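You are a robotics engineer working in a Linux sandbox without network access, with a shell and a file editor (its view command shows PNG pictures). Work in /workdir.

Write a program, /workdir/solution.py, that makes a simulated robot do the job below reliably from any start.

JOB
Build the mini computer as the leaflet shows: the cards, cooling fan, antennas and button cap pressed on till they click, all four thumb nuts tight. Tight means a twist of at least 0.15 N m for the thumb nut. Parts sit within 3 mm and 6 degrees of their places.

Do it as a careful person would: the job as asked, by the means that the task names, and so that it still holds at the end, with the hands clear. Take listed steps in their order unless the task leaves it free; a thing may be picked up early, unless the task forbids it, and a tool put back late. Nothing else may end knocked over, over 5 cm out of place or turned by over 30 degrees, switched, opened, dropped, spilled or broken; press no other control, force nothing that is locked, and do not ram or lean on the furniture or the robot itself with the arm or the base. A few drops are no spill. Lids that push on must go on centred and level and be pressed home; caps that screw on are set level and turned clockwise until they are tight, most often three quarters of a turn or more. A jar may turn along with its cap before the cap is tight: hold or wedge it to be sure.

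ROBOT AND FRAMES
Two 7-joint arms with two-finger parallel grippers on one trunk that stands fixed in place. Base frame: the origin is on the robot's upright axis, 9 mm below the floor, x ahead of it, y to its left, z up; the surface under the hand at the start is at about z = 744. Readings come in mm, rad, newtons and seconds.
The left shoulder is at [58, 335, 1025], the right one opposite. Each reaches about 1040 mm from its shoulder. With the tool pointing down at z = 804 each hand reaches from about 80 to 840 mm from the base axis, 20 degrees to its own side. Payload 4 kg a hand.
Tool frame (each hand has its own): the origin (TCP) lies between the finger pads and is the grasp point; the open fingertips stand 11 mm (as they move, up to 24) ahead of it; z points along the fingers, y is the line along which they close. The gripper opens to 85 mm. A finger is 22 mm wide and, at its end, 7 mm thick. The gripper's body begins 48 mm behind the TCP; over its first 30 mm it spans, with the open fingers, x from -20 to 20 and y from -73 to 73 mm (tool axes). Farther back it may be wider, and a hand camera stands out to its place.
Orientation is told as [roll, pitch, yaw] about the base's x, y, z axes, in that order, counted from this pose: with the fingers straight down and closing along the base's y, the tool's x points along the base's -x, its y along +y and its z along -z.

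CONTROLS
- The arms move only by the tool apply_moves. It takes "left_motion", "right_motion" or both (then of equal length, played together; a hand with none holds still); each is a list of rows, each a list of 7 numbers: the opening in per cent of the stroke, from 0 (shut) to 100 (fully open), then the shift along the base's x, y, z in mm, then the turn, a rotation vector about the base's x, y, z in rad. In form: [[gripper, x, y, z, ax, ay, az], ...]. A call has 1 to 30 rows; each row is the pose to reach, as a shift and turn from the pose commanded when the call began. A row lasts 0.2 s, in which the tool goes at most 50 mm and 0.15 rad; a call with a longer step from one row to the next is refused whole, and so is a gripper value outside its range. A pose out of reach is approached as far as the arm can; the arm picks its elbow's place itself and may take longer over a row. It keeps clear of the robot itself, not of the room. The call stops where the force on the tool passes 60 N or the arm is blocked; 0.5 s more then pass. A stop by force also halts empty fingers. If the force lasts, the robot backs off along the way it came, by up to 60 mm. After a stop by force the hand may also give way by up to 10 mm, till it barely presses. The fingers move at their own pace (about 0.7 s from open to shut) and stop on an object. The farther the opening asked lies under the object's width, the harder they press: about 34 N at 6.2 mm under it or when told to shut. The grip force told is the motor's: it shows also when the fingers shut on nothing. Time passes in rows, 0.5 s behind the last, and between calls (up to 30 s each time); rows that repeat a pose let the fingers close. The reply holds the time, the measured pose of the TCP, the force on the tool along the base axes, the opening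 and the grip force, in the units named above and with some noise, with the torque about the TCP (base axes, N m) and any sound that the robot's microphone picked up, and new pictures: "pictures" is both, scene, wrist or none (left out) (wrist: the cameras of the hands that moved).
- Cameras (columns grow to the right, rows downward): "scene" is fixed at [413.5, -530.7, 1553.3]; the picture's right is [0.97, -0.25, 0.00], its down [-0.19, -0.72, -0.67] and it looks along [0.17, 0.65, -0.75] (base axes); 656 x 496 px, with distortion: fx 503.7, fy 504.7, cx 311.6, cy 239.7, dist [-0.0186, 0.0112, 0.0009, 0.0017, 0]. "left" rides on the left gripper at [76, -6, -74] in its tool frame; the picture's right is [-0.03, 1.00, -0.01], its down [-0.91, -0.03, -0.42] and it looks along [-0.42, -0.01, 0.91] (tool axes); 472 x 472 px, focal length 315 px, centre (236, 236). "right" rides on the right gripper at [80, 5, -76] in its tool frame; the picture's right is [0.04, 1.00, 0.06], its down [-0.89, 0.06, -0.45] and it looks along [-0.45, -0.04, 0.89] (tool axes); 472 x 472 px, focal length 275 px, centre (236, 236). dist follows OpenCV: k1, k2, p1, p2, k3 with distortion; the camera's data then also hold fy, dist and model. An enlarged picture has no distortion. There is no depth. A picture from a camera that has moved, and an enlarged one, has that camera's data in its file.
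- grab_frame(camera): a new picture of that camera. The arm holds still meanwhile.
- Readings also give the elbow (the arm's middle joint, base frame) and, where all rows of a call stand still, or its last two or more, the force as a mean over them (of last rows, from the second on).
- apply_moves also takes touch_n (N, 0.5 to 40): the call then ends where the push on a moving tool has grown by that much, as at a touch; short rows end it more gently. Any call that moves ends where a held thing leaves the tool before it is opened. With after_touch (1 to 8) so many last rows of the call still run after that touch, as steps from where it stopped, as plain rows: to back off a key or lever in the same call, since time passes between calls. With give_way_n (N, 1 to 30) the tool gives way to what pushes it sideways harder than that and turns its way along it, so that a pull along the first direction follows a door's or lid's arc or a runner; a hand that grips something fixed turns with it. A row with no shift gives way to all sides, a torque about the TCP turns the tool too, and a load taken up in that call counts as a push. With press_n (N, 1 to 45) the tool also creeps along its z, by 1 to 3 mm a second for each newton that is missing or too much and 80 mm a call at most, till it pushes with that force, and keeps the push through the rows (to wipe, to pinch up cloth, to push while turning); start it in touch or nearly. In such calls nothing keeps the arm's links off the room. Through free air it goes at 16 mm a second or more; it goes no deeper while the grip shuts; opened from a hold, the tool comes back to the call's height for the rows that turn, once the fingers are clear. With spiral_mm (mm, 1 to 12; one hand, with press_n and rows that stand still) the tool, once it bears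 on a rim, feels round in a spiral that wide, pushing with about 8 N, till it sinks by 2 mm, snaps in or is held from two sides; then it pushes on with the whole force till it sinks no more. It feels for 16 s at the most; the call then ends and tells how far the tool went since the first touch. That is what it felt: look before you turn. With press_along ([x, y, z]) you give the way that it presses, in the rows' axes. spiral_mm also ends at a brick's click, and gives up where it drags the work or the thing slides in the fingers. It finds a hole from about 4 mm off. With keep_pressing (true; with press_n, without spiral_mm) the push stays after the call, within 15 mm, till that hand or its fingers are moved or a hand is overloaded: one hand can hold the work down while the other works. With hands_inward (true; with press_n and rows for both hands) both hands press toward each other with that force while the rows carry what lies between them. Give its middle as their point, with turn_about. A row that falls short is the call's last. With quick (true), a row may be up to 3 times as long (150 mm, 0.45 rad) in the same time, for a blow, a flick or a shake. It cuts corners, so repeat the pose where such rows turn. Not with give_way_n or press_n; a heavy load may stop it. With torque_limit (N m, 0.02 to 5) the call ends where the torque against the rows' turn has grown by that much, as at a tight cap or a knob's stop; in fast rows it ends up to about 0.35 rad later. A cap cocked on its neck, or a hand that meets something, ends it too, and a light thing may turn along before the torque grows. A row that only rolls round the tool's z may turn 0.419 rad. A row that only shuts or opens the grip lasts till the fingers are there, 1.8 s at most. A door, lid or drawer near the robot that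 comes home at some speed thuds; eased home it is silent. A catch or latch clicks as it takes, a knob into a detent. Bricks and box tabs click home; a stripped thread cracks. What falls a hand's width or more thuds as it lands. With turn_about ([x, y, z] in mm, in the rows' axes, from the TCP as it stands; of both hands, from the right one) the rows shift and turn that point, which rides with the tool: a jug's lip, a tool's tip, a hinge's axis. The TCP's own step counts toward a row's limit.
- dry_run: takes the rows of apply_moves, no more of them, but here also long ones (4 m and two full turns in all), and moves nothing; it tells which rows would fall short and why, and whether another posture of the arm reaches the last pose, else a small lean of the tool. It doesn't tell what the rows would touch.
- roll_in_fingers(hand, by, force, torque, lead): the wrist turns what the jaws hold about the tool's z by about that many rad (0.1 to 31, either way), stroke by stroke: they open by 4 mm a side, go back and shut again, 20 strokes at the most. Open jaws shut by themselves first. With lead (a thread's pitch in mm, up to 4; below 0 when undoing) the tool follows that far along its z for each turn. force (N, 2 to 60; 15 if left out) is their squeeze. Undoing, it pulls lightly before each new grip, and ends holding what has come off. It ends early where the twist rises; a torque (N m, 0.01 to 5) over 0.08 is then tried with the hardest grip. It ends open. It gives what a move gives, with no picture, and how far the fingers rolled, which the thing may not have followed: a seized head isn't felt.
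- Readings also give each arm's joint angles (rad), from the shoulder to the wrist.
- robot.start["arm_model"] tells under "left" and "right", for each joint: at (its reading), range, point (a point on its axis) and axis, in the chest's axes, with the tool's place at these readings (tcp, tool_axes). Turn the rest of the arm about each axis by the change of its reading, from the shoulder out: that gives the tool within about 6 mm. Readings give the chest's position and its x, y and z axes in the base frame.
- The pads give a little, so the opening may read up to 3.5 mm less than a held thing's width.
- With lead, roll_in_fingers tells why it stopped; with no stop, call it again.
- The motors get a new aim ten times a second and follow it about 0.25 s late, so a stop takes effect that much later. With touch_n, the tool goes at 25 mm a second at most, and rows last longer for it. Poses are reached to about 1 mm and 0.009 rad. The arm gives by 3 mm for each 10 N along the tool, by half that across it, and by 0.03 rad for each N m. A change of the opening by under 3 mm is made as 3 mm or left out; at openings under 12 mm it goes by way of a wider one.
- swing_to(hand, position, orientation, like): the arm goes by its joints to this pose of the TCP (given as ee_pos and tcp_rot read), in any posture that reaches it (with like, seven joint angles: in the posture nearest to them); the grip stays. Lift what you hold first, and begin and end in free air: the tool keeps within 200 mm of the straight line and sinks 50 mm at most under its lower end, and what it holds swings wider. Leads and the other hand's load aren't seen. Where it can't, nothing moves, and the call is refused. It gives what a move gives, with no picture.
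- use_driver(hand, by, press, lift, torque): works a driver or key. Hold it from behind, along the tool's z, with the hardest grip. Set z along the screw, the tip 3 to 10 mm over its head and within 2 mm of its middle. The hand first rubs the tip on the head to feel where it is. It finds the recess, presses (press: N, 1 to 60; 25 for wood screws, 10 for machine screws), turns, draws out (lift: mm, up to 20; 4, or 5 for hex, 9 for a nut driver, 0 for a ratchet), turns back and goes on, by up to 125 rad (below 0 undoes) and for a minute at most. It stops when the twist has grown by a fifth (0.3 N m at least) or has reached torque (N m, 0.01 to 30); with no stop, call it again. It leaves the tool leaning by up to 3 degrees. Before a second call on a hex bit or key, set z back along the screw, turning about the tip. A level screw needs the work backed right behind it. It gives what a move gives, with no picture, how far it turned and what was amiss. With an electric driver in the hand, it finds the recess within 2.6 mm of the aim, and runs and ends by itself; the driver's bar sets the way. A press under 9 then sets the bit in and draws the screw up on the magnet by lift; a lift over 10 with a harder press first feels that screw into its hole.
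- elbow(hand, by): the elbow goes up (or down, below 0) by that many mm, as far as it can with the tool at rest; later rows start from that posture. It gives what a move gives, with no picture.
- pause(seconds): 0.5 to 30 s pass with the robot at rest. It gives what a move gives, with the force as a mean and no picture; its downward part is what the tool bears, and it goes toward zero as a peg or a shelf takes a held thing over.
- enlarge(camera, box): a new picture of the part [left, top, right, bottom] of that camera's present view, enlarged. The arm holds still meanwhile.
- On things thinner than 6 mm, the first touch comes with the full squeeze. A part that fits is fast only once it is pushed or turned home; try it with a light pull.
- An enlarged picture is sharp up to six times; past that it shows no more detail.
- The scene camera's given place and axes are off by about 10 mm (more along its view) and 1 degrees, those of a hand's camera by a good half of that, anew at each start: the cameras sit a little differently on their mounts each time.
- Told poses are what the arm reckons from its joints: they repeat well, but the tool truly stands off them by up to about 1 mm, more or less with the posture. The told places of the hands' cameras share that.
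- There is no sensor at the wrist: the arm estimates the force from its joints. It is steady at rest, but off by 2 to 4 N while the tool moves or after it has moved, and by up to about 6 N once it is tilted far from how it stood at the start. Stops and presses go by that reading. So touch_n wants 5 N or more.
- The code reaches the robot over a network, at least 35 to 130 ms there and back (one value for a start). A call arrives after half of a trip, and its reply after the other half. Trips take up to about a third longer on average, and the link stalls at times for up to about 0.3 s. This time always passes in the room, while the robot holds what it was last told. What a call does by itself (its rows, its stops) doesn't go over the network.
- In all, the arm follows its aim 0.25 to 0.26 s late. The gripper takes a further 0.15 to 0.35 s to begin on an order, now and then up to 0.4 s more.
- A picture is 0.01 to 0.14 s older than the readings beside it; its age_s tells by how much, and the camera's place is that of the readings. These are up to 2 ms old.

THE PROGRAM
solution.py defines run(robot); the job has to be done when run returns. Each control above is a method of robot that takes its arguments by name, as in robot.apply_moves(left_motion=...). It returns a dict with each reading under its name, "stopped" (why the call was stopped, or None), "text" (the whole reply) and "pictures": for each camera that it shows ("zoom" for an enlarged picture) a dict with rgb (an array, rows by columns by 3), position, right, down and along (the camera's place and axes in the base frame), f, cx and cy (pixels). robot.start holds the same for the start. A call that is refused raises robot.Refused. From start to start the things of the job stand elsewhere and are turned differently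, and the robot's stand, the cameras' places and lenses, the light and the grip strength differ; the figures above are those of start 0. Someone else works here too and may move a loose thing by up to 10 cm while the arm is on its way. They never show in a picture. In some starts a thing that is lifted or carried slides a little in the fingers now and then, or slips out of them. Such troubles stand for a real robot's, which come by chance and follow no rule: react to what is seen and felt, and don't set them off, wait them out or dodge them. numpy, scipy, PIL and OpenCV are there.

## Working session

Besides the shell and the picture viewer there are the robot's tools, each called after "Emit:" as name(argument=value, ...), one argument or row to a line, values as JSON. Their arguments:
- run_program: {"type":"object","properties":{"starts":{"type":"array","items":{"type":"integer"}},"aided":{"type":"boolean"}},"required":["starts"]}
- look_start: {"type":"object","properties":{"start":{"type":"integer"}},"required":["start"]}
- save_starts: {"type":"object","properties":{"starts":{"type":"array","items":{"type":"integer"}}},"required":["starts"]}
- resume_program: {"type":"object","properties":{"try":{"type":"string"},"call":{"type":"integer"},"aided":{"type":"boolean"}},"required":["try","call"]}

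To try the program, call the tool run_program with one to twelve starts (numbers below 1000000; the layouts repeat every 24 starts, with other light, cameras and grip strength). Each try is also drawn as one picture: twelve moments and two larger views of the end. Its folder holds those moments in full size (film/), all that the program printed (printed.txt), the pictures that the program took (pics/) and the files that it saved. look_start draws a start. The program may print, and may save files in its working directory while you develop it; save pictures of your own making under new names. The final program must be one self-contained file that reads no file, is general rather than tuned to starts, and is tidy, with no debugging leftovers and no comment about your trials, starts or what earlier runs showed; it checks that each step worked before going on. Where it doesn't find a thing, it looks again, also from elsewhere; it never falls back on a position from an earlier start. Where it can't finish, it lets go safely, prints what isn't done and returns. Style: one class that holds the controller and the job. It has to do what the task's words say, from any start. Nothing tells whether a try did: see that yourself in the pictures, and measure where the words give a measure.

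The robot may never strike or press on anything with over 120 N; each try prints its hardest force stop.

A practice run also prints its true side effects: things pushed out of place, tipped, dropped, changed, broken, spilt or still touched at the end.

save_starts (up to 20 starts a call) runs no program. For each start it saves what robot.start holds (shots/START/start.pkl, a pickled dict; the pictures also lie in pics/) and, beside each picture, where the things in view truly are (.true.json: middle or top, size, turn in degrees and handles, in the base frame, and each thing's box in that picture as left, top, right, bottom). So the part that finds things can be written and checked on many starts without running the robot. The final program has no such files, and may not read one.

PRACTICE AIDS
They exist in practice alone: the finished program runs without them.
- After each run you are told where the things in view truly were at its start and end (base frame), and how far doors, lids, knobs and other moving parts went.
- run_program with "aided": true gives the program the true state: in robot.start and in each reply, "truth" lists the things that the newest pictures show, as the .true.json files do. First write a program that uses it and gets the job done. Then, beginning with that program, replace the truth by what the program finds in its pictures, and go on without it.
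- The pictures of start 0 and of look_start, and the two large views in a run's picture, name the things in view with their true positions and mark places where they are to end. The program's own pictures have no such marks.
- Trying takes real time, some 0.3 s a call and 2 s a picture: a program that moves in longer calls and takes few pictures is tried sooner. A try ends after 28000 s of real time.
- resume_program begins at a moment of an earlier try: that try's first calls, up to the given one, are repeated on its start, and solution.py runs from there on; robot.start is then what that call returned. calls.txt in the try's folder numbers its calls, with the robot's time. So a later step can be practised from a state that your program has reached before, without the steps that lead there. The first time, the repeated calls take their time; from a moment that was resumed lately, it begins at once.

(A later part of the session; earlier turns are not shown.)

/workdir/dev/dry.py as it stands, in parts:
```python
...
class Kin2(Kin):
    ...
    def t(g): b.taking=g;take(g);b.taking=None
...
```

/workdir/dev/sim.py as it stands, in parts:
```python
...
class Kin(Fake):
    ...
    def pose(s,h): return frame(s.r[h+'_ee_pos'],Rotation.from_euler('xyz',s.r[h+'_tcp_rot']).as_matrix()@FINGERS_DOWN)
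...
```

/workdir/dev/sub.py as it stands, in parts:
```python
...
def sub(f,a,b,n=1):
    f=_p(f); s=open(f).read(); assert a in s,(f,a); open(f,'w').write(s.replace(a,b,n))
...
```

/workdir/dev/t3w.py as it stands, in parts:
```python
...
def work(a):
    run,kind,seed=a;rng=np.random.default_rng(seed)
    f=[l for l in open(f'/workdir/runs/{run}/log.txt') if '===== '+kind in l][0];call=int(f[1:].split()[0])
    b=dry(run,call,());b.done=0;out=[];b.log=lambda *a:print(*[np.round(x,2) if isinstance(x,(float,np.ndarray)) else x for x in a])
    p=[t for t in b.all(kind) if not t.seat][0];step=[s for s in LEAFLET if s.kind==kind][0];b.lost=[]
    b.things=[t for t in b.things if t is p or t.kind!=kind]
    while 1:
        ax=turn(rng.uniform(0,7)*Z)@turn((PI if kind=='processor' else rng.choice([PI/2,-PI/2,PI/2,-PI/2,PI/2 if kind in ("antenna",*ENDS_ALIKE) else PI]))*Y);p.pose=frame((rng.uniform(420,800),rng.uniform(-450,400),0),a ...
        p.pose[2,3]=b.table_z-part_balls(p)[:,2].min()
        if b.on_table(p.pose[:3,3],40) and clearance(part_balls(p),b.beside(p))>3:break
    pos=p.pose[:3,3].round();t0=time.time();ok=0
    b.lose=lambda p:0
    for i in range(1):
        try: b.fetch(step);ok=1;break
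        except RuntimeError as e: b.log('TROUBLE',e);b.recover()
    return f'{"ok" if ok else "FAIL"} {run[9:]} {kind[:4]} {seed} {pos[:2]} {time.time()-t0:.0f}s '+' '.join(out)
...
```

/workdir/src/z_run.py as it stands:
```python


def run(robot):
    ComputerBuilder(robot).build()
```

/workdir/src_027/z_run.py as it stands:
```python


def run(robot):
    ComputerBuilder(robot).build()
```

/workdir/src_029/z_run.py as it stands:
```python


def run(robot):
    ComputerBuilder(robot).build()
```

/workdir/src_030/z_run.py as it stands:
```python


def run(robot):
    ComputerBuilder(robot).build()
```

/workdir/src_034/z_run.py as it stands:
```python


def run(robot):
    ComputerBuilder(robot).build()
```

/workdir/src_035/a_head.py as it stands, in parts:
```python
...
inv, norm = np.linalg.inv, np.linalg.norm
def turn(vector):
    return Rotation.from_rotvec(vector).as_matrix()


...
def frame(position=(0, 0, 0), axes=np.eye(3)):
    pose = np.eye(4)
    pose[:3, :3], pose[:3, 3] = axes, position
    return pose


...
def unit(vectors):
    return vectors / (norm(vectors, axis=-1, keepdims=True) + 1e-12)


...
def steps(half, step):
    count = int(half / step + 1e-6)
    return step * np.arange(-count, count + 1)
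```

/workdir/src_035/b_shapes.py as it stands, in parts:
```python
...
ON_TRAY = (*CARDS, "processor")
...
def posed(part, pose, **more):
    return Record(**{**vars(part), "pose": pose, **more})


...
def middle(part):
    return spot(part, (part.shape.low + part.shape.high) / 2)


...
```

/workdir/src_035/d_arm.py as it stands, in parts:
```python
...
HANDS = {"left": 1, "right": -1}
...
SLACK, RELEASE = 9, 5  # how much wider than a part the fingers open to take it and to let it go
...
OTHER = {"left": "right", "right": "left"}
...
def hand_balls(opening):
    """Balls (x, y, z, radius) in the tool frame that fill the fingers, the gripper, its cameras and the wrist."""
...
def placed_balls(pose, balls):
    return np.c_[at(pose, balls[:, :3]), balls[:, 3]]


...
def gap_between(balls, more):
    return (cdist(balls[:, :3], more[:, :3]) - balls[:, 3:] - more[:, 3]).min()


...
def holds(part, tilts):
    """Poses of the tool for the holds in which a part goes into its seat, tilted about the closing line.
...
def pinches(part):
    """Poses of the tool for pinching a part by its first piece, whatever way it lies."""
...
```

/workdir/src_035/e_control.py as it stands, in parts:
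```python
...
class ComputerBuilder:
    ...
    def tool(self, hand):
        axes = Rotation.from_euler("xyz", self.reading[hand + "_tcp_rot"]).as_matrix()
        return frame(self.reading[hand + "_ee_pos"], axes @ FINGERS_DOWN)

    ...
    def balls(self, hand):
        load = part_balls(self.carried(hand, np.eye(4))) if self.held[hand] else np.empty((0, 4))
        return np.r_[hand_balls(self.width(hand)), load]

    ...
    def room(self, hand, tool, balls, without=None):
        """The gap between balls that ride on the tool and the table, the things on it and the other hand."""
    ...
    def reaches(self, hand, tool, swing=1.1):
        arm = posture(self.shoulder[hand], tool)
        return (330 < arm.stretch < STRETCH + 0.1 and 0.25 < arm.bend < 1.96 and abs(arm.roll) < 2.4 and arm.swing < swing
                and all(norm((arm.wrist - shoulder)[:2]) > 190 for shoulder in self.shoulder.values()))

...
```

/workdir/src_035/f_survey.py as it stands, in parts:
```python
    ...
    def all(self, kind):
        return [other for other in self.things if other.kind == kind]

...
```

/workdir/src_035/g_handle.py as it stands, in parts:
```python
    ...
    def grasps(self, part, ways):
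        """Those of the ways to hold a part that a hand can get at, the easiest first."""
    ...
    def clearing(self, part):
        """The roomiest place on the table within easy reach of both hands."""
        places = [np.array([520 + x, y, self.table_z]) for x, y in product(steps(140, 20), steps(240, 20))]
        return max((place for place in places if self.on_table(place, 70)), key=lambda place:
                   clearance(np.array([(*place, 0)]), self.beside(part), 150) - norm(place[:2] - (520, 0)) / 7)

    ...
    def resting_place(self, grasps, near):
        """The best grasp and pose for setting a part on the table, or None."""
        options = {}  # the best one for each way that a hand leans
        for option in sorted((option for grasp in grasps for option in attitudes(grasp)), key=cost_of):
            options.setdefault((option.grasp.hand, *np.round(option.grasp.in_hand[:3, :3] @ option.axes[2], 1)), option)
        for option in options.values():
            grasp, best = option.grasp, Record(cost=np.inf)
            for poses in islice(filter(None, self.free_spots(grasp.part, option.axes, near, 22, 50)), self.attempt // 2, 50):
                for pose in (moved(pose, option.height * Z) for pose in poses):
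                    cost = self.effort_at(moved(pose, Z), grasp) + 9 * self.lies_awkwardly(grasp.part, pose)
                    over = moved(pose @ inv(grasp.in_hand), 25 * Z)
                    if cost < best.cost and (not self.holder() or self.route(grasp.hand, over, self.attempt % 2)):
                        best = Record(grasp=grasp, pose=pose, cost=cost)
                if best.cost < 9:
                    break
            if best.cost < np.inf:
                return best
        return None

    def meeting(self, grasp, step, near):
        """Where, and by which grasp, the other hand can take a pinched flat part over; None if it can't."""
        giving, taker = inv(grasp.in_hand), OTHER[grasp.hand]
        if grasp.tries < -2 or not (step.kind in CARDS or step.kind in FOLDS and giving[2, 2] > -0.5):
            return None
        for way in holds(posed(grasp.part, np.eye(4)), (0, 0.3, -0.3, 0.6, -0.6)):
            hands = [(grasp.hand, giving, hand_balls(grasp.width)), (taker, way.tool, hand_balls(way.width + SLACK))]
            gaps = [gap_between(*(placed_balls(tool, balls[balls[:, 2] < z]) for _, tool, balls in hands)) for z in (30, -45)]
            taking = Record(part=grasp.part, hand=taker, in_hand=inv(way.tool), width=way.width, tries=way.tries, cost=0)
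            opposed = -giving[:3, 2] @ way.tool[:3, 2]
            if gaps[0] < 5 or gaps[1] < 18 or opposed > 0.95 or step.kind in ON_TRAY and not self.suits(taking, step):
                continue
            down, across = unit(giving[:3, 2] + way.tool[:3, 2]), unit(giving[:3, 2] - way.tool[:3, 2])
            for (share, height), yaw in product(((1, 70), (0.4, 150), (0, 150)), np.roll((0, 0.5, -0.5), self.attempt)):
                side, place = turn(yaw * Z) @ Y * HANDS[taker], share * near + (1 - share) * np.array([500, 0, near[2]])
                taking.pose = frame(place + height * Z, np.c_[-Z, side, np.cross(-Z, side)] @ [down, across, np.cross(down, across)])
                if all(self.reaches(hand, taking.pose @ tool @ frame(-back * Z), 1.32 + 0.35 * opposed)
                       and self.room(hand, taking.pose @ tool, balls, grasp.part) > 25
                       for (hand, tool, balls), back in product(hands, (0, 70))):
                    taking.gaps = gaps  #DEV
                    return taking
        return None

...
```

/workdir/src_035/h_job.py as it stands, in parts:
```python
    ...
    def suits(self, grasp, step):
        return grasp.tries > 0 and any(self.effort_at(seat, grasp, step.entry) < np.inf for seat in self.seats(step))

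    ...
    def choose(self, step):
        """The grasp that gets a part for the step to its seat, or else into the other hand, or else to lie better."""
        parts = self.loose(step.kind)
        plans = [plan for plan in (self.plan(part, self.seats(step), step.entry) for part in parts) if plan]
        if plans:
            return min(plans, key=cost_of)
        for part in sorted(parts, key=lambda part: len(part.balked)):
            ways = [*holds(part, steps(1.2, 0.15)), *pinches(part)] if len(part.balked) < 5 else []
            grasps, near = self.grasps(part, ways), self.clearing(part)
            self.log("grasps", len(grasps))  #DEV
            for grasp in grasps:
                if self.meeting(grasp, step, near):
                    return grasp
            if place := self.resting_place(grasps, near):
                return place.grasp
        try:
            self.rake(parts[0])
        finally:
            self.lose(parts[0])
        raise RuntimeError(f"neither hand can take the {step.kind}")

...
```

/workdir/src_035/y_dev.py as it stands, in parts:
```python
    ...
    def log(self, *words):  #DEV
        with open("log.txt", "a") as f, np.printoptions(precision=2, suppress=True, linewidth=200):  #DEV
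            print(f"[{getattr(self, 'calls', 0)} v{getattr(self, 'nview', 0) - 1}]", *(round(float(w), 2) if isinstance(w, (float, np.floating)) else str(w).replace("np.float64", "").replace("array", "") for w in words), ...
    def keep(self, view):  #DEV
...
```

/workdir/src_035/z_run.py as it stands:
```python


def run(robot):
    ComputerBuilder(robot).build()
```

```bash
cd /workdir/dev; python3 - <<'E'
s=open('t3w.py').read()
s=s.replace("    for i in range(1):","""    gs=b.grasps(p,[*holds(p,steps(1.2,.15)),*pinches(p)]);near=b.clearing(p);print(near,b.scale,[(t.kind,middle(t).round()) for t in b.things if norm(middle(t)[:2]-(500,0))<170])
    from collections import Counter
    cn=Counter()
    for grasp in gs:
        giving,taker=inv(grasp.in_hand),OTHER[grasp.hand]
        for way in holds(posed(grasp.part, np.eye(4)), (0, 0.3, -0.3, 0.6, -0.6)):
            hands = [(grasp.hand, giving, hand_balls(grasp.width)), (taker, way.tool, hand_balls(way.width + SLACK))]
            gaps = [gap_between(*(placed_balls(tool, balls[balls[:, 2] < z]) for _, tool, balls in hands)) for z in (30, -45)]
            taking = Record(part=grasp.part, hand=taker, in_hand=inv(way.tool), width=way.width, tries=way.tries, cost=0)
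            opposed = -giving[:3, 2] @ way.tool[:3, 2]
            why='gap0' if gaps[0]<5 else 'gap1' if gaps[1]<18 else 'opp' if opposed>.95 else 'suits' if not b.suits(taking,step) else None
            if why: cn[grasp.hand,why]+=1;continue
            down, across = unit(giving[:3, 2] + way.tool[:3, 2]), unit(giving[:3, 2] - way.tool[:3, 2])
            for x,y,height,yaw in product((400,500,600),(-120,0,120),(70,150,220),(0,.5,-.5)):
                side=turn(yaw * Z) @ Y * HANDS[taker];pose=frame((x,y,b.table_z+height), np.c_[-Z, side, np.cross(-Z, side)] @ [down, across, np.cross(down, across)])
                r=all(b.reaches(hand, pose @ tool @ frame(-back * Z), 1.32 + 0.35 * opposed) for (hand, tool, balls), back in product(hands, (0, 70)))
                if r: cn[grasp.hand,x,y,height,all(b.room(hand,pose@tool,balls,p)>25 for hand,tool,balls in hands)]+=1
    print(sorted(cn.items(),key=str));return
    for i in range(1):""")
open('t3x.py','w').write(s)
E
timeout 500 python3 -u t3x.py 2>&1 | cut -c1-2500 | head
```

```text
[380.    180.    736.432] 1.0179744603173406 [('walls', array([ 607.,   12., 1486.])), ('base plate', array([443.,  -1., 778.])), ('network card', array([ 622., -110.,  760.])), ('spacer', array([ 548., -154.,  760.])), ('thumb nut', array([ 429., -150.,  742.])), ('thumb nut', array([609.,  -3., 742.])), ('main board', array([443.,  -1., 765.])), ('processor', array([444., -13., 761.]))]
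[(('left', 'gap0'), 520), (('left', 'gap1'), 42), (('left', 'suits'), 83), (('left', 400, -120, 150, True), 8), (('left', 400, -120, 220, True), 117), (('left', 400, 0, 150, True), 21), (('left', 400, 0, 220, True), 137), (('left', 400, 120, 220, True), 125), (('left', 500, -120, 150, True), 160), (('left', 500, -120, 220, True), 359), (('left', 500, -120, 70, False), 20), (('left', 500, -120, 70, True), 16), (('left', 500, 0, 150, True), 134), (('left', 500, 0, 220, True), 203), (('left', 500, 0, 70, False), 75), (('left', 500, 120, 150, True), 122), (('left', 500, 120, 220, True), 325), (('left', 500, 120, 70, False), 36), (('left', 600, -120, 150, True), 298), (('left', 600, -120, 220, True), 214), (('left', 600, -120, 70, False), 66), (('left', 600, -120, 70, True), 96), (('left', 600, 0, 150, True), 148), (('left', 600, 0, 220, True), 335), (('left', 600, 0, 70, False), 3), (('left', 600, 0, 70, True), 131), (('left', 600, 120, 150, True), 154), (('left', 600, 120, 220, True), 255), (('left', 600, 120, 70, True), 128), (('right', 'suits'), 2), (('right', 400, -120, 220, True), 1), (('right', 400, 0, 220, True), 2), (('right', 500, -120, 150, True), 1), (('right', 500, -120, 220, True), 2), (('right', 500, 0, 150, True), 2), (('right', 500, 0, 220, True), 2), (('right', 500, 120, 150, True), 3), (('right', 500, 120, 220, True), 3), (('right', 600, -120, 150, True), 2), (('right', 600, -120, 220, True), 2), (('right', 600, -120, 70, False), 1), (('right', 600, -120, 70, True), 1), (('right', 600, 0, 150, True), 2), (('right', 600, 0, 220, True), 3), (('right', 600, 0, 70, True), 2), (('right', 600, 120, 150, True), 3), (('right', 600, 120, 220, True), 4), (('right', 600, 120, 70, True), 3)]
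None
```

```bash
cd /workdir/dev; python3 - <<'E'
s=open('t3x.py').read()
s=s.replace("    for grasp in gs:\n","    g0=next(g for g in gs if b.meeting(g,step,near));print(g0.in_hand.round(2),[g is g0 for g in gs].index(True))\n    for dz in (0,-1,-2,1):\n        grasp=Record(**{**vars(g0),'in_hand':frame(dz*Z)@g0.in_hand});print(dz,bool(b.meeting(grasp,step,near)))\n")
s=s.replace("            if why: cn","            print('  ',np.round(gaps,1),round(opposed,2),why)\n            if why: cn")
s=s.replace("if r: cn[grasp.hand,","if r and dz==-2: cn[round(opposed,2),")
open('t3y.py','w').write(s)
E
timeout 500 python3 -u t3y.py 2>&1 | sed 's/np.float64//g' | grep -v "\[-\|\[ *-" | cut -c1-1500 | head -50
```

```text
[380.    180.    736.432] 1.0179744603173406 [('walls', array([ 607.,   12., 1486.])), ('base plate', array([443.,  -1., 778.])), ('network card', array([ 622., -110.,  760.])), ('spacer', array([ 548., -154.,  760.])), ('thumb nut', array([ 429., -150.,  742.])), ('thumb nut', array([609.,  -3., 742.])), ('main board', array([443.,  -1., 765.])), ('processor', array([444., -13., 761.]))]
[[  0.     0.     1.   -15.27]
 [  1.     0.    -0.    14.02]
 [  0.     0.     0.     1.  ]] 0
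0 True
   [18.3 18.3] -0.0 None
   [18.3 18.3] -0.0 None
   [19.4 19.4] -0.0 None
   [19.4 19.4] -0.0 None
   [19.4 19.4] -0.0 None
   [19.4 19.4] -0.0 None
   [18.7 27.6] -0.0 suits
   [18.7 27.6] -0.0 suits
   [18.7 27.6] -0.0 None
   [18.7 27.6] -0.0 None
-1 True
   [17.3 17.3] -0.0 gap1
   [17.3 17.3] -0.0 gap1
   [18.4 18.4] -0.0 None
   [18.4 18.4] -0.0 None
   [18.4 18.4] -0.0 None
   [18.4 18.4] -0.0 None
   [18.3 26.7] -0.0 suits
   [18.3 26.7] -0.0 suits
   [18.3 26.7] -0.0 None
   [18.3 26.7] -0.0 None
-2 False
   [16.3 16.3] -0.0 gap1
   [16.3 16.3] -0.0 gap1
   [17.4 17.4] -0.0 gap1
   [17.4 17.4] -0.0 gap1
   [17.4 17.4] -0.0 gap1
   [17.4 17.4] -0.0 gap1
   [17.8 25.9] -0.0 suits
   [17.8 25.9] -0.0 suits
   [17.8 25.9] -0.0 None
   [17.8 25.9] -0.0 None
1 True
   [19.2 19.2] -0.0 None
   [19.2 19.2] -0.0 None
   [20.3 20.3] -0.0 None
   [20.3 20.3] -0.0 None
   [20.3 20.3] -0.0 None
   [20.3 20.3] -0.0 None
   [19.3 28.4] -0.0 suits
   [19.3 28.4] -0.0 suits
   [19.3 28.4] -0.0 None
   [19.3 28.4] -0.0 None
[(('left', 'gap1'), 8), (('left', 'suits'), 8), (((-0.0), 500, -120, 220, True), 2), (((-0.0), 600, -120, 150, True), 1), (((-0.0), 600, -120, 220, True), 2), (((-0.0), 600, 0, 220, True), 1)]
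None
```

```bash
cd /workdir/dev; cat > e.py <<'E'
from sub import *
f='g_handle.py'
sub(f,'''            return None
        for way in holds(posed(grasp.part''','''            return None
        spare = 0 if self.held[grasp.hand] else 3  # a pinch never comes out quite as planned
        for way in holds(posed(grasp.part''')
sub(f,'''            if gaps[0] < 5 or gaps[1] < 18 or opposed > 0.95 or step.kind in ON_TRAY and not self.suits(taking, step):
''','''            if gaps[0] < 3.5 + spare / 2 or gaps[1] < 15 + spare or opposed > 0.95 \\
                    or step.kind in ON_TRAY and not self.suits(taking, step):
''')
sub(f,'''1.32 + 0.35 * opposed)''','''1.35 + 0.35 * opposed - spare / 100)''')
sub(f,'''balls, grasp.part) > 25''','''balls, grasp.part) > 22 + spare''')
sub('h_job.py','''            for grasp in grasps:
                if self.meeting''','''            for grasp in np.roll(grasps, -7 * (self.attempt // 3)):
                if self.meeting''')
E
python3 e.py; timeout 570 python3 -u t3.py 'memory stick,network card,storage card,processor,spacer' 8 2>&1 | cut -c1-150 > /tmp/t3.out; grep -c ^ok /tmp/t3.out; grep -v "plan0 hand$\|plan0 asid plan2$" /tmp/t3.out | head -40
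```

```text
100
```

```bash
cd /workdir; dev/build.sh src/z_run.py final; rm -rf src_035; cp -r src src_035; cp solution.py sol_035.py
```

```text
1988 solution.py
```

Emit:
run_program(
  starts=[481,483,485,487,489,491,492,494,496,498,500,502],
)

```text
start 481: the program ran to its end; ended at 1974 s after 647 calls; force stops 0; side effects: none; picture: runs/035_start481/film.png
truly, at the start (base frame, mm): base plate middle [578.0, -164.0, 768.0], turned 83.0 degrees; main board middle [521.0, 57.0, 739.0], turned -117.0 degrees; processor middle [634.0, -494.0, 747.0], turned 75.0 degrees; heat sink middle [1015.0, 65.0, 742.0], turned 107.0 degrees; top plate middle [746.0, 50.0, 738.0], turned -71.0 degrees; spacer middle [492.0, -542.0, 751.0], turned 97.0 degrees; spacer middle [567.0, -538.0, 751.0], turned 152.0 degrees; spacer middle [494.0, -353.0, 751.0], turned -178.0 degrees; spacer middle [744.0, -252.0, 751.0], turned 138.0 degrees; memory stick middle [702.0, -332.0, 752.0], turned -87.0 degrees; memory stick middle [704.0, -367.0, 752.0], turned -87.0 degrees; storage card middle [705.0, -402.0, 752.0], turned -87.0 degrees; network card middle [631.0, -370.0, 752.0], turned -87.0 degrees; cooling fan middle [788.0, 248.0, 735.0], turned -102.0 degrees; thumb nut middle [705.0, -238.0, 735.0], turned -4.0 degrees; thumb nut middle [794.0, -593.0, 735.0], turned 11.0 degrees
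truly, at the end (base frame, mm): base plate middle [578.0, -175.0, 768.0], turned 77.0 degrees; main board middle [578.0, -175.0, 756.0], turned -103.0 degrees; top plate middle [578.0, -176.0, 800.0], turned -103.0 degrees; spacer middle [648.0, -120.0, 770.0], turned 83.0 degrees; spacer middle [617.0, -256.0, 770.0], turned 169.0 degrees; thumb nut middle [540.0, -95.0, 800.0], turned -5.0 degrees; thumb nut middle [508.0, -230.0, 800.0], turned 68.0 degrees; thumb nut middle [648.0, -120.0, 800.0], turned 143.0 degrees; thumb nut middle [616.0, -256.0, 800.0], turned 163.0 degrees; antenna middle [622.0, -220.0, 832.0], turned -28.0 degrees; antenna middle [637.0, -156.0, 832.0], turned 142.0 degrees; button cap middle [542.0, -206.0, 800.0], turned -141.0 degrees; purple plug middle [439.0, -851.0, 736.0], turned -110.0 degrees
Setback: neither hand can take the heat sink.
The computer is built.

start 483: the program ran to its end; ended at 2141 s after 762 calls; force stops 0; side effects: none; picture: runs/035_start483/film.png
truly, at the start (base frame, mm): base plate middle [686.0, 83.0, 766.0], turned 86.0 degrees; main board middle [483.0, 261.0, 738.0], turned -149.0 degrees; processor middle [680.0, -303.0, 746.0], turned 108.0 degrees; heat sink middle [780.0, 484.0, 741.0], turned 53.0 degrees; top plate middle [850.0, 297.0, 737.0], turned 2.0 degrees; spacer middle [676.0, -207.0, 757.0], turned -66.0 degrees; spacer middle [872.0, -258.0, 750.0], turned 121.0 degrees; spacer middle [546.0, -65.0, 750.0], turned -107.0 degrees; spacer middle [410.0, -138.0, 750.0], turned 100.0 degrees; memory stick middle [709.0, -129.0, 750.0], turned -76.0 degrees; memory stick middle [717.0, -163.0, 750.0], turned -76.0 degrees; storage card middle [725.0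, -196.0, 750.0], turned -76.0 degrees; network card middle [647.0, -180.0, 750.0], turned -76.0 degrees; cooling fan middle [558.0, -383.0, 734.0], turned 156.0 degrees; thumb nut middle [436.0, -207.0, 734.0], turned 52.0 degrees; thumb nut middle [670.0, 322.0, 734.0], turned -127.0 degrees
truly, at the end (base frame, mm): base plate middle [613.0, 81.0, 766.0], turned 65.0 degrees; main board middle [613.0, 81.0, 755.0], turned 65.0 degrees; top plate middle [614.0, 81.0, 799.0], turned 65.0 degrees; spacer middle [635.0, -5.0, 769.0], turned -59.0 degrees; spacer middle [693.0, 121.0, 769.0], turned 126.0 degrees; thumb nut middle [534.0, 41.0, 798.0], turned 17.0 degrees; thumb nut middle [592.0, 167.0, 798.0], turned -131.0 degrees; thumb nut middle [692.0, 121.0, 798.0], turned -56.0 degrees; antenna middle [580.0, 132.0, 830.0], turned -95.0 degrees; antenna middle [553.0, 73.0, 830.0], turned 39.0 degrees; button cap middle [655.0, 103.0, 799.0], turned 2.0 degrees; purple patch lead middle [443.0, -653.0, 732.0]; purple plug middle [536.0, -653.0, 735.0], turned -104.0 degrees; purple plug middle [486.0, -730.0, 735.0], turned -126.0 degrees
Setback: the thumb nut isn't on its seat.
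Setback: neither hand can take the thumb nut.
Setback: stopped in row 5 (left hand): the held thing left the tool; the commanded pose is now the measured one.
The computer is built.

start 485: the program ran to its end; ended at 2017 s after 608 calls; force stops 1, the hardest at 60 N; side effects: none; picture: runs/035_start485/film.png
truly, at the start (base frame, mm): base plate middle [634.0, -45.0, 769.0], turned -85.0 degrees; main board middle [809.0, 206.0, 740.0], turned -1.0 degrees; processor middle [660.0, -405.0, 748.0], turned 82.0 degrees; heat sink middle [714.0, 394.0, 743.0], turned 143.0 degrees; top plate middle [609.0, 158.0, 739.0], turned 43.0 degrees; spacer middle [329.0, -270.0, 752.0], turned -65.0 degrees; spacer middle [480.0, -365.0, 752.0], turned -131.0 degrees; spacer middle [762.0, -143.0, 752.0], turned -95.0 degrees; spacer middle [365.0, -379.0, 752.0], turned -100.0 degrees; memory stick middle [754.0, -254.0, 753.0], turned -99.0 degrees; memory stick middle [748.0, -288.0, 753.0], turned -99.0 degrees; storage card middle [742.0, -323.0, 753.0], turned -99.0 degrees; network card middle [675.0, -276.0, 753.0], turned -99.0 degrees; cooling fan middle [655.0, 303.0, 736.0], turned 27.0 degrees; thumb nut middle [526.0, -145.0, 736.0], turned -129.0 degrees; thumb nut middle [605.0, -381.0, 736.0], turned -106.0 degrees
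truly, at the end (base frame, mm): base plate middle [631.0, -43.0, 769.0], turned -88.0 degrees; main board middle [630.0, -44.0, 757.0], turned -88.0 degrees; top plate middle [632.0, -44.0, 802.0], turned -88.0 degrees; spacer middle [690.0, -111.0, 771.0], turned -127.0 degrees; thumb nut middle [685.0, 29.0, 802.0], turned 11.0 degrees; thumb nut middle [572.0, 26.0, 801.0], turned 56.0 degrees; thumb nut middle [577.0, -115.0, 802.0], turned 38.0 degrees; thumb nut middle [690.0, -112.0, 802.0], turned -2.0 degrees; antenna middle [686.0, -75.0, 834.0], turned 82.0 degrees; antenna middle [684.0, -9.0, 834.0], turned -29.0 degrees; button cap middle [604.0, -83.0, 802.0], turned -24.0 degrees; purple plug middle [404.0, -680.0, 737.0], turned -106.0 degrees; purple patch lead middle [333.0, -725.0, 734.0]; purple plug middle [412.0, -786.0, 737.0], turned -108.0 degrees; yellow patch lead middle [519.0, -730.0, 733.0]
The computer is built.

start 487: the program ran to its end; ended at 2023 s after 650 calls; force stops 0; side effects: none; picture: runs/035_start487/film.png
truly, at the start (base frame, mm): base plate middle [470.0, 228.0, 783.0], turned -55.0 degrees; main board middle [907.0, 324.0, 754.0], turned 155.0 degrees; processor middle [679.0, -203.0, 762.0], turned -105.0 degrees; top plate middle [708.0, 284.0, 753.0], turned -100.0 degrees; spacer middle [557.0, -51.0, 766.0], turned 167.0 degrees; spacer middle [769.0, -311.0, 766.0], turned 32.0 degrees; spacer middle [512.0, -52.0, 766.0], turned -74.0 degrees; spacer middle [552.0, -140.0, 766.0], turned 90.0 degrees; memory stick middle [737.0, -40.0, 767.0], turned 95.0 degrees; memory stick middle [740.0, -75.0, 767.0], turned -85.0 degrees; storage card middle [743.0, -111.0, 767.0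], turned -85.0 degrees; network card middle [658.0, -93.0, 767.0], turned 82.0 degrees; cooling fan middle [692.0, -332.0, 750.0], turned -151.0 degrees; thumb nut middle [610.0, 11.0, 750.0], turned 82.0 degrees; thumb nut middle [421.0, 376.0, 750.0], turned -1.0 degrees; thumb nut middle [599.0, -299.0, 750.0], turned 76.0 degrees
truly, at the end (base frame, mm): base plate middle [467.0, 219.0, 783.0], turned -52.0 degrees; main board middle [466.0, 219.0, 771.0], turned 128.0 degrees; top plate middle [467.0, 219.0, 816.0], turned 128.0 degrees; spacer middle [555.0, 198.0, 785.0], turned 174.0 degrees; spacer middle [468.0, 309.0, 785.0], turned 69.0 degrees; spacer middle [378.0, 241.0, 785.0], turned -65.0 degrees; spacer middle [466.0, 128.0, 785.0], turned 95.0 degrees; thumb nut middle [468.0, 310.0, 816.0], turned 10.0 degrees; thumb nut middle [555.0, 198.0, 816.0], turned 144.0 degrees; thumb nut middle [465.0, 128.0, 816.0], turned 25.0 degrees; thumb nut middle [378.0, 240.0, 816.0], turned 58.0 degrees; antenna middle [404.0, 213.0, 849.0], turned 69.0 degrees; antenna middle [445.0, 160.0, 849.0], turned 112.0 degrees; button cap middle [466.0, 267.0, 816.0], turned -16.0 degrees; purple patch lead middle [426.0, -505.0, 747.0]; purple plug middle [490.0, -549.0, 751.0], turned -97.0 degrees
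The computer is built.

start 489: the program ran to its end; ended at 2274 s after 744 calls; force stops 2, the hardest at 60 N; side effects: none; picture: runs/035_start489/film.png
truly, at the start (base frame, mm): base plate middle [605.0, -54.0, 778.0], turned -73.0 degrees; main board middle [369.0, 98.0, 749.0], turned -4.0 degrees; processor middle [688.0, -327.0, 757.0], turned -82.0 degrees; heat sink middle [636.0, 225.0, 751.0], turned 134.0 degrees; top plate middle [865.0, 216.0, 748.0], turned -175.0 degrees; spacer middle [751.0, -78.0, 761.0], turned -27.0 degrees; spacer middle [507.0, -320.0, 761.0], turned 135.0 degrees; spacer middle [829.0, -75.0, 761.0], turned -127.0 degrees; spacer middle [547.0, -304.0, 761.0], turned 116.0 degrees; memory stick middle [727.0, -151.0, 762.0], turned -78.0 degrees; memory stick middle [735.0, -186.0, 762.0], turned -78.0 degrees; storage card middle [742.0, -220.0, 762.0], turned -78.0 degrees; network card middle [663.0, -201.0, 762.0], turned -78.0 degrees; cooling fan middle [452.0, -76.0, 745.0], turned 173.0 degrees; thumb nut middle [481.0, 33.0, 745.0], turned -174.0 degrees; thumb nut middle [544.0, -210.0, 745.0], turned 106.0 degrees
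truly, at the end (base frame, mm): base plate middle [557.0, -98.0, 778.0], turned -110.0 degrees; main board middle [557.0, -99.0, 766.0], turned 70.0 degrees; top plate middle [558.0, -98.0, 811.0], turned 69.0 degrees; spacer middle [586.0, -184.0, 780.0], turned -47.0 degrees; spacer middle [480.0, -145.0, 780.0], turned 71.0 degrees; thumb nut middle [635.0, -51.0, 810.0], turned 43.0 degrees; thumb nut middle [586.0, -184.0, 811.0], turned -153.0 degrees; thumb nut middle [480.0, -145.0, 810.0], turned -4.0 degrees; thumb nut middle [529.0, -12.0, 810.0], turned -142.0 degrees; antenna middle [519.0, -48.0, 843.0], turned -39.0 degrees; antenna middle [496.0, -110.0, 843.0], turned -5.0 degrees; button cap middle [598.0, -72.0, 811.0], turned 134.0 degrees; purple patch lead middle [489.0, -775.0, 742.0]; purple plug middle [555.0, -729.0, 746.0], turned -81.0 degrees; purple plug middle [577.0, -780.0, 746.0], turned -76.0 degrees
Setback: the thumb nut doesn't get tight.
Setback: the computer isn't where it was.
Setback: the computer isn't where it was.
Setback: the thumb nut isn't where it was.
Setback: the antenna isn't where it was.
The computer is built.

start 491: the program ran to its end; ended at 1851 s after 648 calls; force stops 0; side effects: none; picture: runs/035_start491/film.png
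truly, at the start (base frame, mm): base plate middle [442.0, 0.0, 778.0], turned 98.0 degrees; main board middle [758.0, 267.0, 747.0], turned -167.0 degrees; processor middle [625.0, -240.0, 755.0], turned -111.0 degrees; heat sink middle [567.0, 487.0, 750.0], turned 35.0 degrees; top plate middle [544.0, 234.0, 746.0], turned -83.0 degrees; spacer middle [865.0, -361.0, 760.0], turned -118.0 degrees; spacer middle [549.0, -155.0, 760.0], turned -38.0 degrees; spacer middle [600.0, -307.0, 768.0], turned -65.0 degrees; spacer middle [554.0, -430.0, 760.0], turned -115.0 degrees; memory stick middle [701.0, -72.0, 760.0], turned -89.0 degrees; memory stick middle [702.0, -110.0, 760.0], turned -89.0 degrees; storage card middle [702.0, -147.0, 760.0], turned -89.0 degrees; network card middle [623.0, -111.0, 760.0], turned -89.0 degrees; cooling fan middle [795.0, 430.0, 743.0], turned 15.0 degrees; thumb nut middle [610.0, -4.0, 743.0], turned 49.0 degrees; thumb nut middle [732.0, -428.0, 743.0], turned -97.0 degrees
truly, at the end (base frame, mm): base plate middle [440.0, -1.0, 778.0], turned 98.0 degrees; main board middle [440.0, 0.0, 765.0], turned 98.0 degrees; top plate middle [440.0, 0.0, 813.0], turned 98.0 degrees; spacer middle [510.0, -67.0, 780.0], turned -75.0 degrees; storage card middle [449.0, -65.0, 773.0], turned -82.0 degrees; thumb nut middle [391.0, -84.0, 813.0], turned 180.0 degrees; thumb nut middle [510.0, -67.0, 813.0], turned -136.0 degrees; thumb nut middle [489.0, 82.0, 813.0], turned 115.0 degrees; thumb nut middle [370.0, 65.0, 813.0], turned -166.0 degrees; antenna middle [378.0, 27.0, 847.0], turned 155.0 degrees; antenna middle [388.0, -43.0, 847.0], turned 2.0 degrees; button cap middle [464.0, 44.0, 813.0], turned -166.0 degrees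; purple patch lead middle [450.0, -731.0, 740.0]
Setback: the spacer isn't where it was.
The computer is built.

start 492: the program ran to its end; ended at 2200 s after 694 calls; force stops 0; side effects: none; picture: runs/035_start492/film.png
truly, at the start (base frame, mm): base plate middle [644.0, -13.0, 782.0], turned -166.0 degrees; main board middle [462.0, 260.0, 752.0], turned 23.0 degrees; processor middle [626.0, -302.0, 760.0], turned 52.0 degrees; heat sink middle [429.0, 34.0, 755.0], turned -91.0 degrees; top plate middle [745.0, 178.0, 751.0], turned -97.0 degrees; spacer middle [806.0, 58.0, 765.0], turned -114.0 degrees; spacer middle [488.0, -449.0, 765.0], turned -36.0 degrees; spacer middle [710.0, -314.0, 773.0], turned -177.0 degrees; spacer middle [584.0, -170.0, 765.0], turned -169.0 degrees; memory stick middle [723.0, -154.0, 765.0], turned -100.0 degrees; memory stick middle [717.0, -190.0, 765.0], turned -100.0 degrees; storage card middle [710.0, -225.0, 765.0], turned -100.0 degrees; network card middle [642.0, -176.0, 765.0], turned -100.0 degrees; cooling fan middle [819.0, 381.0, 748.0], turned 158.0 degrees; thumb nut middle [582.0, 162.0, 748.0], turned 29.0 degrees; thumb nut middle [813.0, -378.0, 748.0], turned -148.0 degrees
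truly, at the end (base frame, mm): base plate middle [631.0, -13.0, 782.0], turned -102.0 degrees; main board middle [630.0, -13.0, 770.0], turned 78.0 degrees; top plate middle [631.0, -14.0, 816.0], turned 78.0 degrees; spacer middle [702.0, 45.0, 784.0], turned -128.0 degrees; spacer middle [589.0, 70.0, 784.0], turned -49.0 degrees; spacer middle [559.0, -72.0, 784.0], turned -180.0 degrees; thumb nut middle [559.0, -72.0, 815.0], turned -64.0 degrees; thumb nut middle [702.0, 46.0, 815.0], turned -157.0 degrees; thumb nut middle [672.0, -96.0, 815.0], turned -129.0 degrees; thumb nut middle [589.0, 69.0, 815.0], turned -166.0 degrees; antenna middle [585.0, 31.0, 849.0], turned -85.0 degrees; antenna middle [570.0, -35.0, 849.0], turned -133.0 degrees; button cap middle [668.0, 19.0, 816.0], turned 136.0 degrees; purple plug middle [396.0, -720.0, 749.0], turned -106.0 degrees; purple patch lead middle [333.0, -743.0, 746.0]; purple plug middle [423.0, -758.0, 749.0], turned -89.0 degrees
Setback: the fingers met something beside the main board.
Setback: the main board isn't where it was.
Setback: the thumb nut doesn't get tight.
Setback: stopped in row 12 (right hand): the held thing left the tool; the commanded pose is now the measured one.
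The computer is built.

start 494: the program ran to its end; ended at 2833 s after 929 calls; force stops 0; side effects: none; picture: runs/035_start494/film.png
truly, at the start (base frame, mm): base plate middle [632.0, 125.0, 768.0], turned 32.0 degrees; main board middle [365.0, 200.0, 738.0], turned -177.0 degrees; processor middle [655.0, -289.0, 747.0], turned -115.0 degrees; heat sink middle [567.0, 563.0, 741.0], turned -90.0 degrees; top plate middle [744.0, 332.0, 738.0], turned -76.0 degrees; spacer middle [514.0, -111.0, 751.0], turned -125.0 degrees; spacer middle [661.0, -206.0, 759.0], turned -163.0 degrees; spacer middle [530.0, -166.0, 751.0], turned -7.0 degrees; spacer middle [666.0, -345.0, 759.0], turned -153.0 degrees; memory stick middle [705.0, -116.0, 751.0], turned -81.0 degrees; memory stick middle [711.0, -152.0, 751.0], turned -81.0 degrees; storage card middle [716.0, -187.0, 751.0], turned -81.0 degrees; network card middle [637.0, -163.0, 751.0], turned -81.0 degrees; cooling fan middle [601.0, 315.0, 734.0], turned -136.0 degrees; thumb nut middle [493.0, -163.0, 734.0], turned -19.0 degrees; thumb nut middle [800.0, 51.0, 734.0], turned -131.0 degrees
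truly, at the end (base frame, mm): base plate middle [637.0, 142.0, 768.0], turned 55.0 degrees; main board middle [636.0, 142.0, 756.0], turned 55.0 degrees; top plate middle [638.0, 142.0, 802.0], turned 55.0 degrees; thumb nut middle [632.0, 233.0, 801.0], turned 178.0 degrees; thumb nut middle [549.0, 116.0, 801.0], turned -25.0 degrees; thumb nut middle [725.0, 167.0, 801.0], turned -113.0 degrees; thumb nut middle [642.0, 50.0, 801.0], turned -137.0 degrees; antenna middle [747.0, -334.0, 775.0], turned 57.0 degrees; antenna middle [733.0, -297.0, 775.0], turned -168.0 degrees; button cap middle [461.0, -41.0, 735.0], turned -125.0 degrees; purple patch lead middle [491.0, -622.0, 732.0]; purple plug middle [558.0, -571.0, 735.0], turned -93.0 degrees; purple plug middle [578.0, -666.0, 735.0], turned -99.0 degrees
Setback: the thumb nut isn't where it was.
Setback: the button cap doesn't go into its seat.
Setback: the button cap doesn't go into its seat.
Setback: the button cap doesn't go into its seat.
Setback: the button cap doesn't go into its seat.
Setback: the button cap doesn't go into its seat.
Setback: the button cap doesn't go into its seat.
Setback: the button cap doesn't go into its seat.
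Setback: the button cap doesn't go into its seat.
Setback: the button cap doesn't go into its seat.
Setback: the button cap doesn't go into its seat.
Setback: the button cap doesn't go into its seat.
Setback: the button cap doesn't go into its seat.
Stopped: 12 attempts have failed.
Not done: button cap, antenna, antenna.

start 496: the program ran to its end; ended at 1938 s after 631 calls; force stops 0; side effects: none; picture: runs/035_start496/film.png
truly, at the start (base frame, mm): base plate middle [464.0, 11.0, 778.0], turned -29.0 degrees; main board middle [612.0, 268.0, 746.0], turned -93.0 degrees; processor middle [629.0, -377.0, 755.0], turned 95.0 degrees; heat sink middle [732.0, 410.0, 749.0], turned -120.0 degrees; top plate middle [826.0, 224.0, 746.0], turned 5.0 degrees; spacer middle [785.0, 85.0, 760.0], turned -141.0 degrees; spacer middle [715.0, 6.0, 760.0], turned -2.0 degrees; spacer middle [542.0, -183.0, 760.0], turned -94.0 degrees; spacer middle [510.0, -387.0, 760.0], turned 147.0 degrees; memory stick middle [707.0, -199.0, 760.0], turned -89.0 degrees; memory stick middle [707.0, -237.0, 760.0], turned -89.0 degrees; storage card middle [708.0, -275.0, 760.0], turned -89.0 degrees; network card middle [627.0, -238.0, 760.0], turned -89.0 degrees; cooling fan middle [475.0, 223.0, 742.0], turned -134.0 degrees; thumb nut middle [666.0, -8.0, 742.0], turned 31.0 degrees; thumb nut middle [663.0, -63.0, 742.0], turned -29.0 degrees
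truly, at the end (base frame, mm): base plate middle [457.0, 5.0, 778.0], turned -33.0 degrees; main board middle [457.0, 4.0, 765.0], turned -33.0 degrees; top plate middle [458.0, 5.0, 814.0], turned -33.0 degrees; spacer middle [427.0, 97.0, 780.0], turned 144.0 degrees; thumb nut middle [488.0, -88.0, 813.0], turned 35.0 degrees; thumb nut middle [426.0, 97.0, 813.0], turned -105.0 degrees; thumb nut middle [555.0, 14.0, 813.0], turned 38.0 degrees; thumb nut middle [360.0, -5.0, 813.0], turned -56.0 degrees; antenna middle [520.0, 34.0, 849.0], turned 146.0 degrees; antenna middle [459.0, 73.0, 849.0], turned -165.0 degrees; button cap middle [476.0, -44.0, 814.0], turned -37.0 degrees; purple patch lead middle [389.0, -682.0, 739.0]; purple plug middle [481.0, -645.0, 742.0], turned -81.0 degrees; purple plug middle [447.0, -749.0, 742.0], turned -113.0 degrees; yellow patch lead middle [621.0, -693.0, 739.0]
Setback: the main board isn't where it was.
The computer is built.

start 498: the program ran to its end; ended at 2048 s after 677 calls; force stops 0; side effects: none; picture: runs/035_start498/film.png
truly, at the start (base frame, mm): base plate middle [498.0, 68.0, 766.0], turned 164.0 degrees; main board middle [875.0, 337.0, 737.0], turned -17.0 degrees; processor middle [650.0, -285.0, 745.0], turned 72.0 degrees; heat sink middle [546.0, 476.0, 739.0], turned 142.0 degrees; top plate middle [663.0, 332.0, 736.0], turned -10.0 degrees; spacer middle [637.0, -370.0, 749.0], turned 23.0 degrees; spacer middle [898.0, -310.0, 749.0], turned 137.0 degrees; spacer middle [531.0, -89.0, 749.0], turned 177.0 degrees; spacer middle [715.0, -6.0, 749.0], turned 21.0 degrees; memory stick middle [753.0, -140.0, 749.0], turned -101.0 degrees; memory stick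 middle [746.0, -175.0, 749.0], turned -101.0 degrees; storage card middle [740.0, -209.0, 749.0], turned -101.0 degrees; network card middle [674.0, -160.0, 749.0], turned -101.0 degrees; cooling fan middle [593.0, -98.0, 733.0], turned -9.0 degrees; thumb nut middle [795.0, -33.0, 733.0], turned -58.0 degrees; thumb nut middle [650.0, 435.0, 733.0], turned -155.0 degrees
truly, at the end (base frame, mm): base plate middle [497.0, 67.0, 766.0], turned 165.0 degrees; main board middle [497.0, 67.0, 754.0], turned 165.0 degrees; top plate middle [498.0, 68.0, 799.0], turned 165.0 degrees; spacer middle [552.0, -5.0, 768.0], turned 38.0 degrees; spacer middle [414.0, 31.0, 768.0], turned -168.0 degrees; thumb nut middle [443.0, 140.0, 799.0], turned 179.0 degrees; thumb nut middle [580.0, 104.0, 799.0], turned -168.0 degrees; thumb nut middle [414.0, 31.0, 799.0], turned -20.0 degrees; thumb nut middle [551.0, -5.0, 799.0], turned -177.0 degrees; antenna middle [452.0, 25.0, 831.0], turned -166.0 degrees; antenna middle [517.0, 7.0, 831.0], turned 135.0 degrees; button cap middle [468.0, 105.0, 799.0], turned 33.0 degrees; purple patch lead middle [474.0, -633.0, 730.0]; purple plug middle [527.0, -692.0, 733.0], turned -120.0 degrees
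Setback: the fingers missed the button cap.
Setback: the button cap isn't where it was.
The computer is built.

start 500: the program ran to its end; ended at 1880 s after 639 calls; force stops 0; side effects: none; picture: runs/035_start500/film.png
truly, at the start (base frame, mm): base plate middle [544.0, 11.0, 764.0], turned -177.0 degrees; main board middle [504.0, 316.0, 735.0], turned -169.0 degrees; processor middle [716.0, -246.0, 743.0], turned 89.0 degrees; heat sink middle [676.0, 216.0, 738.0], turned -9.0 degrees; top plate middle [857.0, 400.0, 735.0], turned 97.0 degrees; spacer middle [714.0, -178.0, 755.0], turned -165.0 degrees; spacer middle [538.0, -99.0, 747.0], turned 147.0 degrees; spacer middle [500.0, -115.0, 747.0], turned -30.0 degrees; spacer middle [659.0, -263.0, 747.0], turned -130.0 degrees; memory stick middle [804.0, -102.0, 748.0], turned -97.0 degrees; memory stick middle [800.0, -136.0, 748.0], turned -97.0 degrees; storage card middle [795.0, -171.0, 748.0], turned -97.0 degrees; network card middle [728.0, -127.0, 748.0], turned -97.0 degrees; thumb nut middle [559.0, 126.0, 731.0], turned -73.0 degrees; thumb nut middle [584.0, 560.0, 731.0], turned 132.0 degrees; thumb nut middle [616.0, -142.0, 731.0], turned 110.0 degrees
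truly, at the end (base frame, mm): base plate middle [536.0, 6.0, 764.0], turned -180.0 degrees; main board middle [536.0, 6.0, 752.0], turned -180.0 degrees; top plate middle [537.0, 5.0, 796.0], turned -180.0 degrees; thumb nut middle [467.0, -50.0, 796.0], turned -123.0 degrees; thumb nut middle [605.0, 61.0, 796.0], turned 106.0 degrees; thumb nut middle [606.0, -49.0, 796.0], turned -12.0 degrees; thumb nut middle [467.0, 60.0, 796.0], turned -83.0 degrees; antenna middle [504.0, -48.0, 828.0], turned -127.0 degrees; antenna middle [570.0, -47.0, 828.0], turned 134.0 degrees; button cap middle [499.0, 33.0, 796.0], turned 135.0 degrees; purple patch lead middle [608.0, -587.0, 729.0]
Setback: the fingers missed the main board.
Setback: the main board isn't where it was.
The computer is built.

start 502: the program ran to its end; ended at 1797 s after 601 calls; force stops 0; side effects: none; picture: runs/035_start502/film.png
truly, at the start (base frame, mm): base plate middle [605.0, 17.0, 764.0], turned -99.0 degrees; main board middle [354.0, 173.0, 735.0], turned 21.0 degrees; processor middle [572.0, -366.0, 743.0], turned -76.0 degrees; heat sink middle [456.0, 17.0, 738.0], turned 89.0 degrees; top plate middle [844.0, 286.0, 735.0], turned 99.0 degrees; spacer middle [741.0, -204.0, 748.0], turned 25.0 degrees; spacer middle [427.0, -249.0, 748.0], turned 35.0 degrees; spacer middle [654.0, -154.0, 748.0], turned -1.0 degrees; spacer middle [616.0, -309.0, 755.0], turned -155.0 degrees; memory stick middle [645.0, -210.0, 748.0], turned -89.0 degrees; memory stick middle [646.0, -245.0, 748.0], turned -89.0 degrees; storage card middle [646.0, -279.0, 748.0], turned -89.0 degrees; network card middle [573.0, -245.0, 748.0], turned -89.0 degrees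; cooling fan middle [657.0, 284.0, 732.0], turned 47.0 degrees; thumb nut middle [448.0, -140.0, 732.0], turned -170.0 degrees; thumb nut middle [447.0, -67.0, 732.0], turned -62.0 degrees
truly, at the end (base frame, mm): base plate middle [603.0, 17.0, 764.0], turned -100.0 degrees; main board middle [602.0, 17.0, 752.0], turned 80.0 degrees; top plate middle [603.0, 17.0, 797.0], turned 80.0 degrees; spacer middle [561.0, 95.0, 766.0], turned 26.0 degrees; spacer middle [645.0, -62.0, 766.0], turned -12.0 degrees; spacer middle [536.0, -42.0, 766.0], turned -166.0 degrees; storage card middle [591.0, -43.0, 760.0], turned -100.0 degrees; thumb nut middle [645.0, -61.0, 796.0], turned -34.0 degrees; thumb nut middle [536.0, -42.0, 796.0], turned -82.0 degrees; thumb nut middle [669.0, 76.0, 796.0], turned -134.0 degrees; thumb nut middle [560.0, 95.0, 796.0], turned -101.0 degrees; antenna middle [557.0, 58.0, 829.0], turned 146.0 degrees; antenna middle [546.0, -7.0, 828.0], turned -13.0 degrees; button cap middle [637.0, 49.0, 797.0], turned -169.0 degrees; purple patch lead middle [440.0, -726.0, 729.0]; purple plug middle [521.0, -698.0, 733.0], turned -114.0 degrees
The computer is built.
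```

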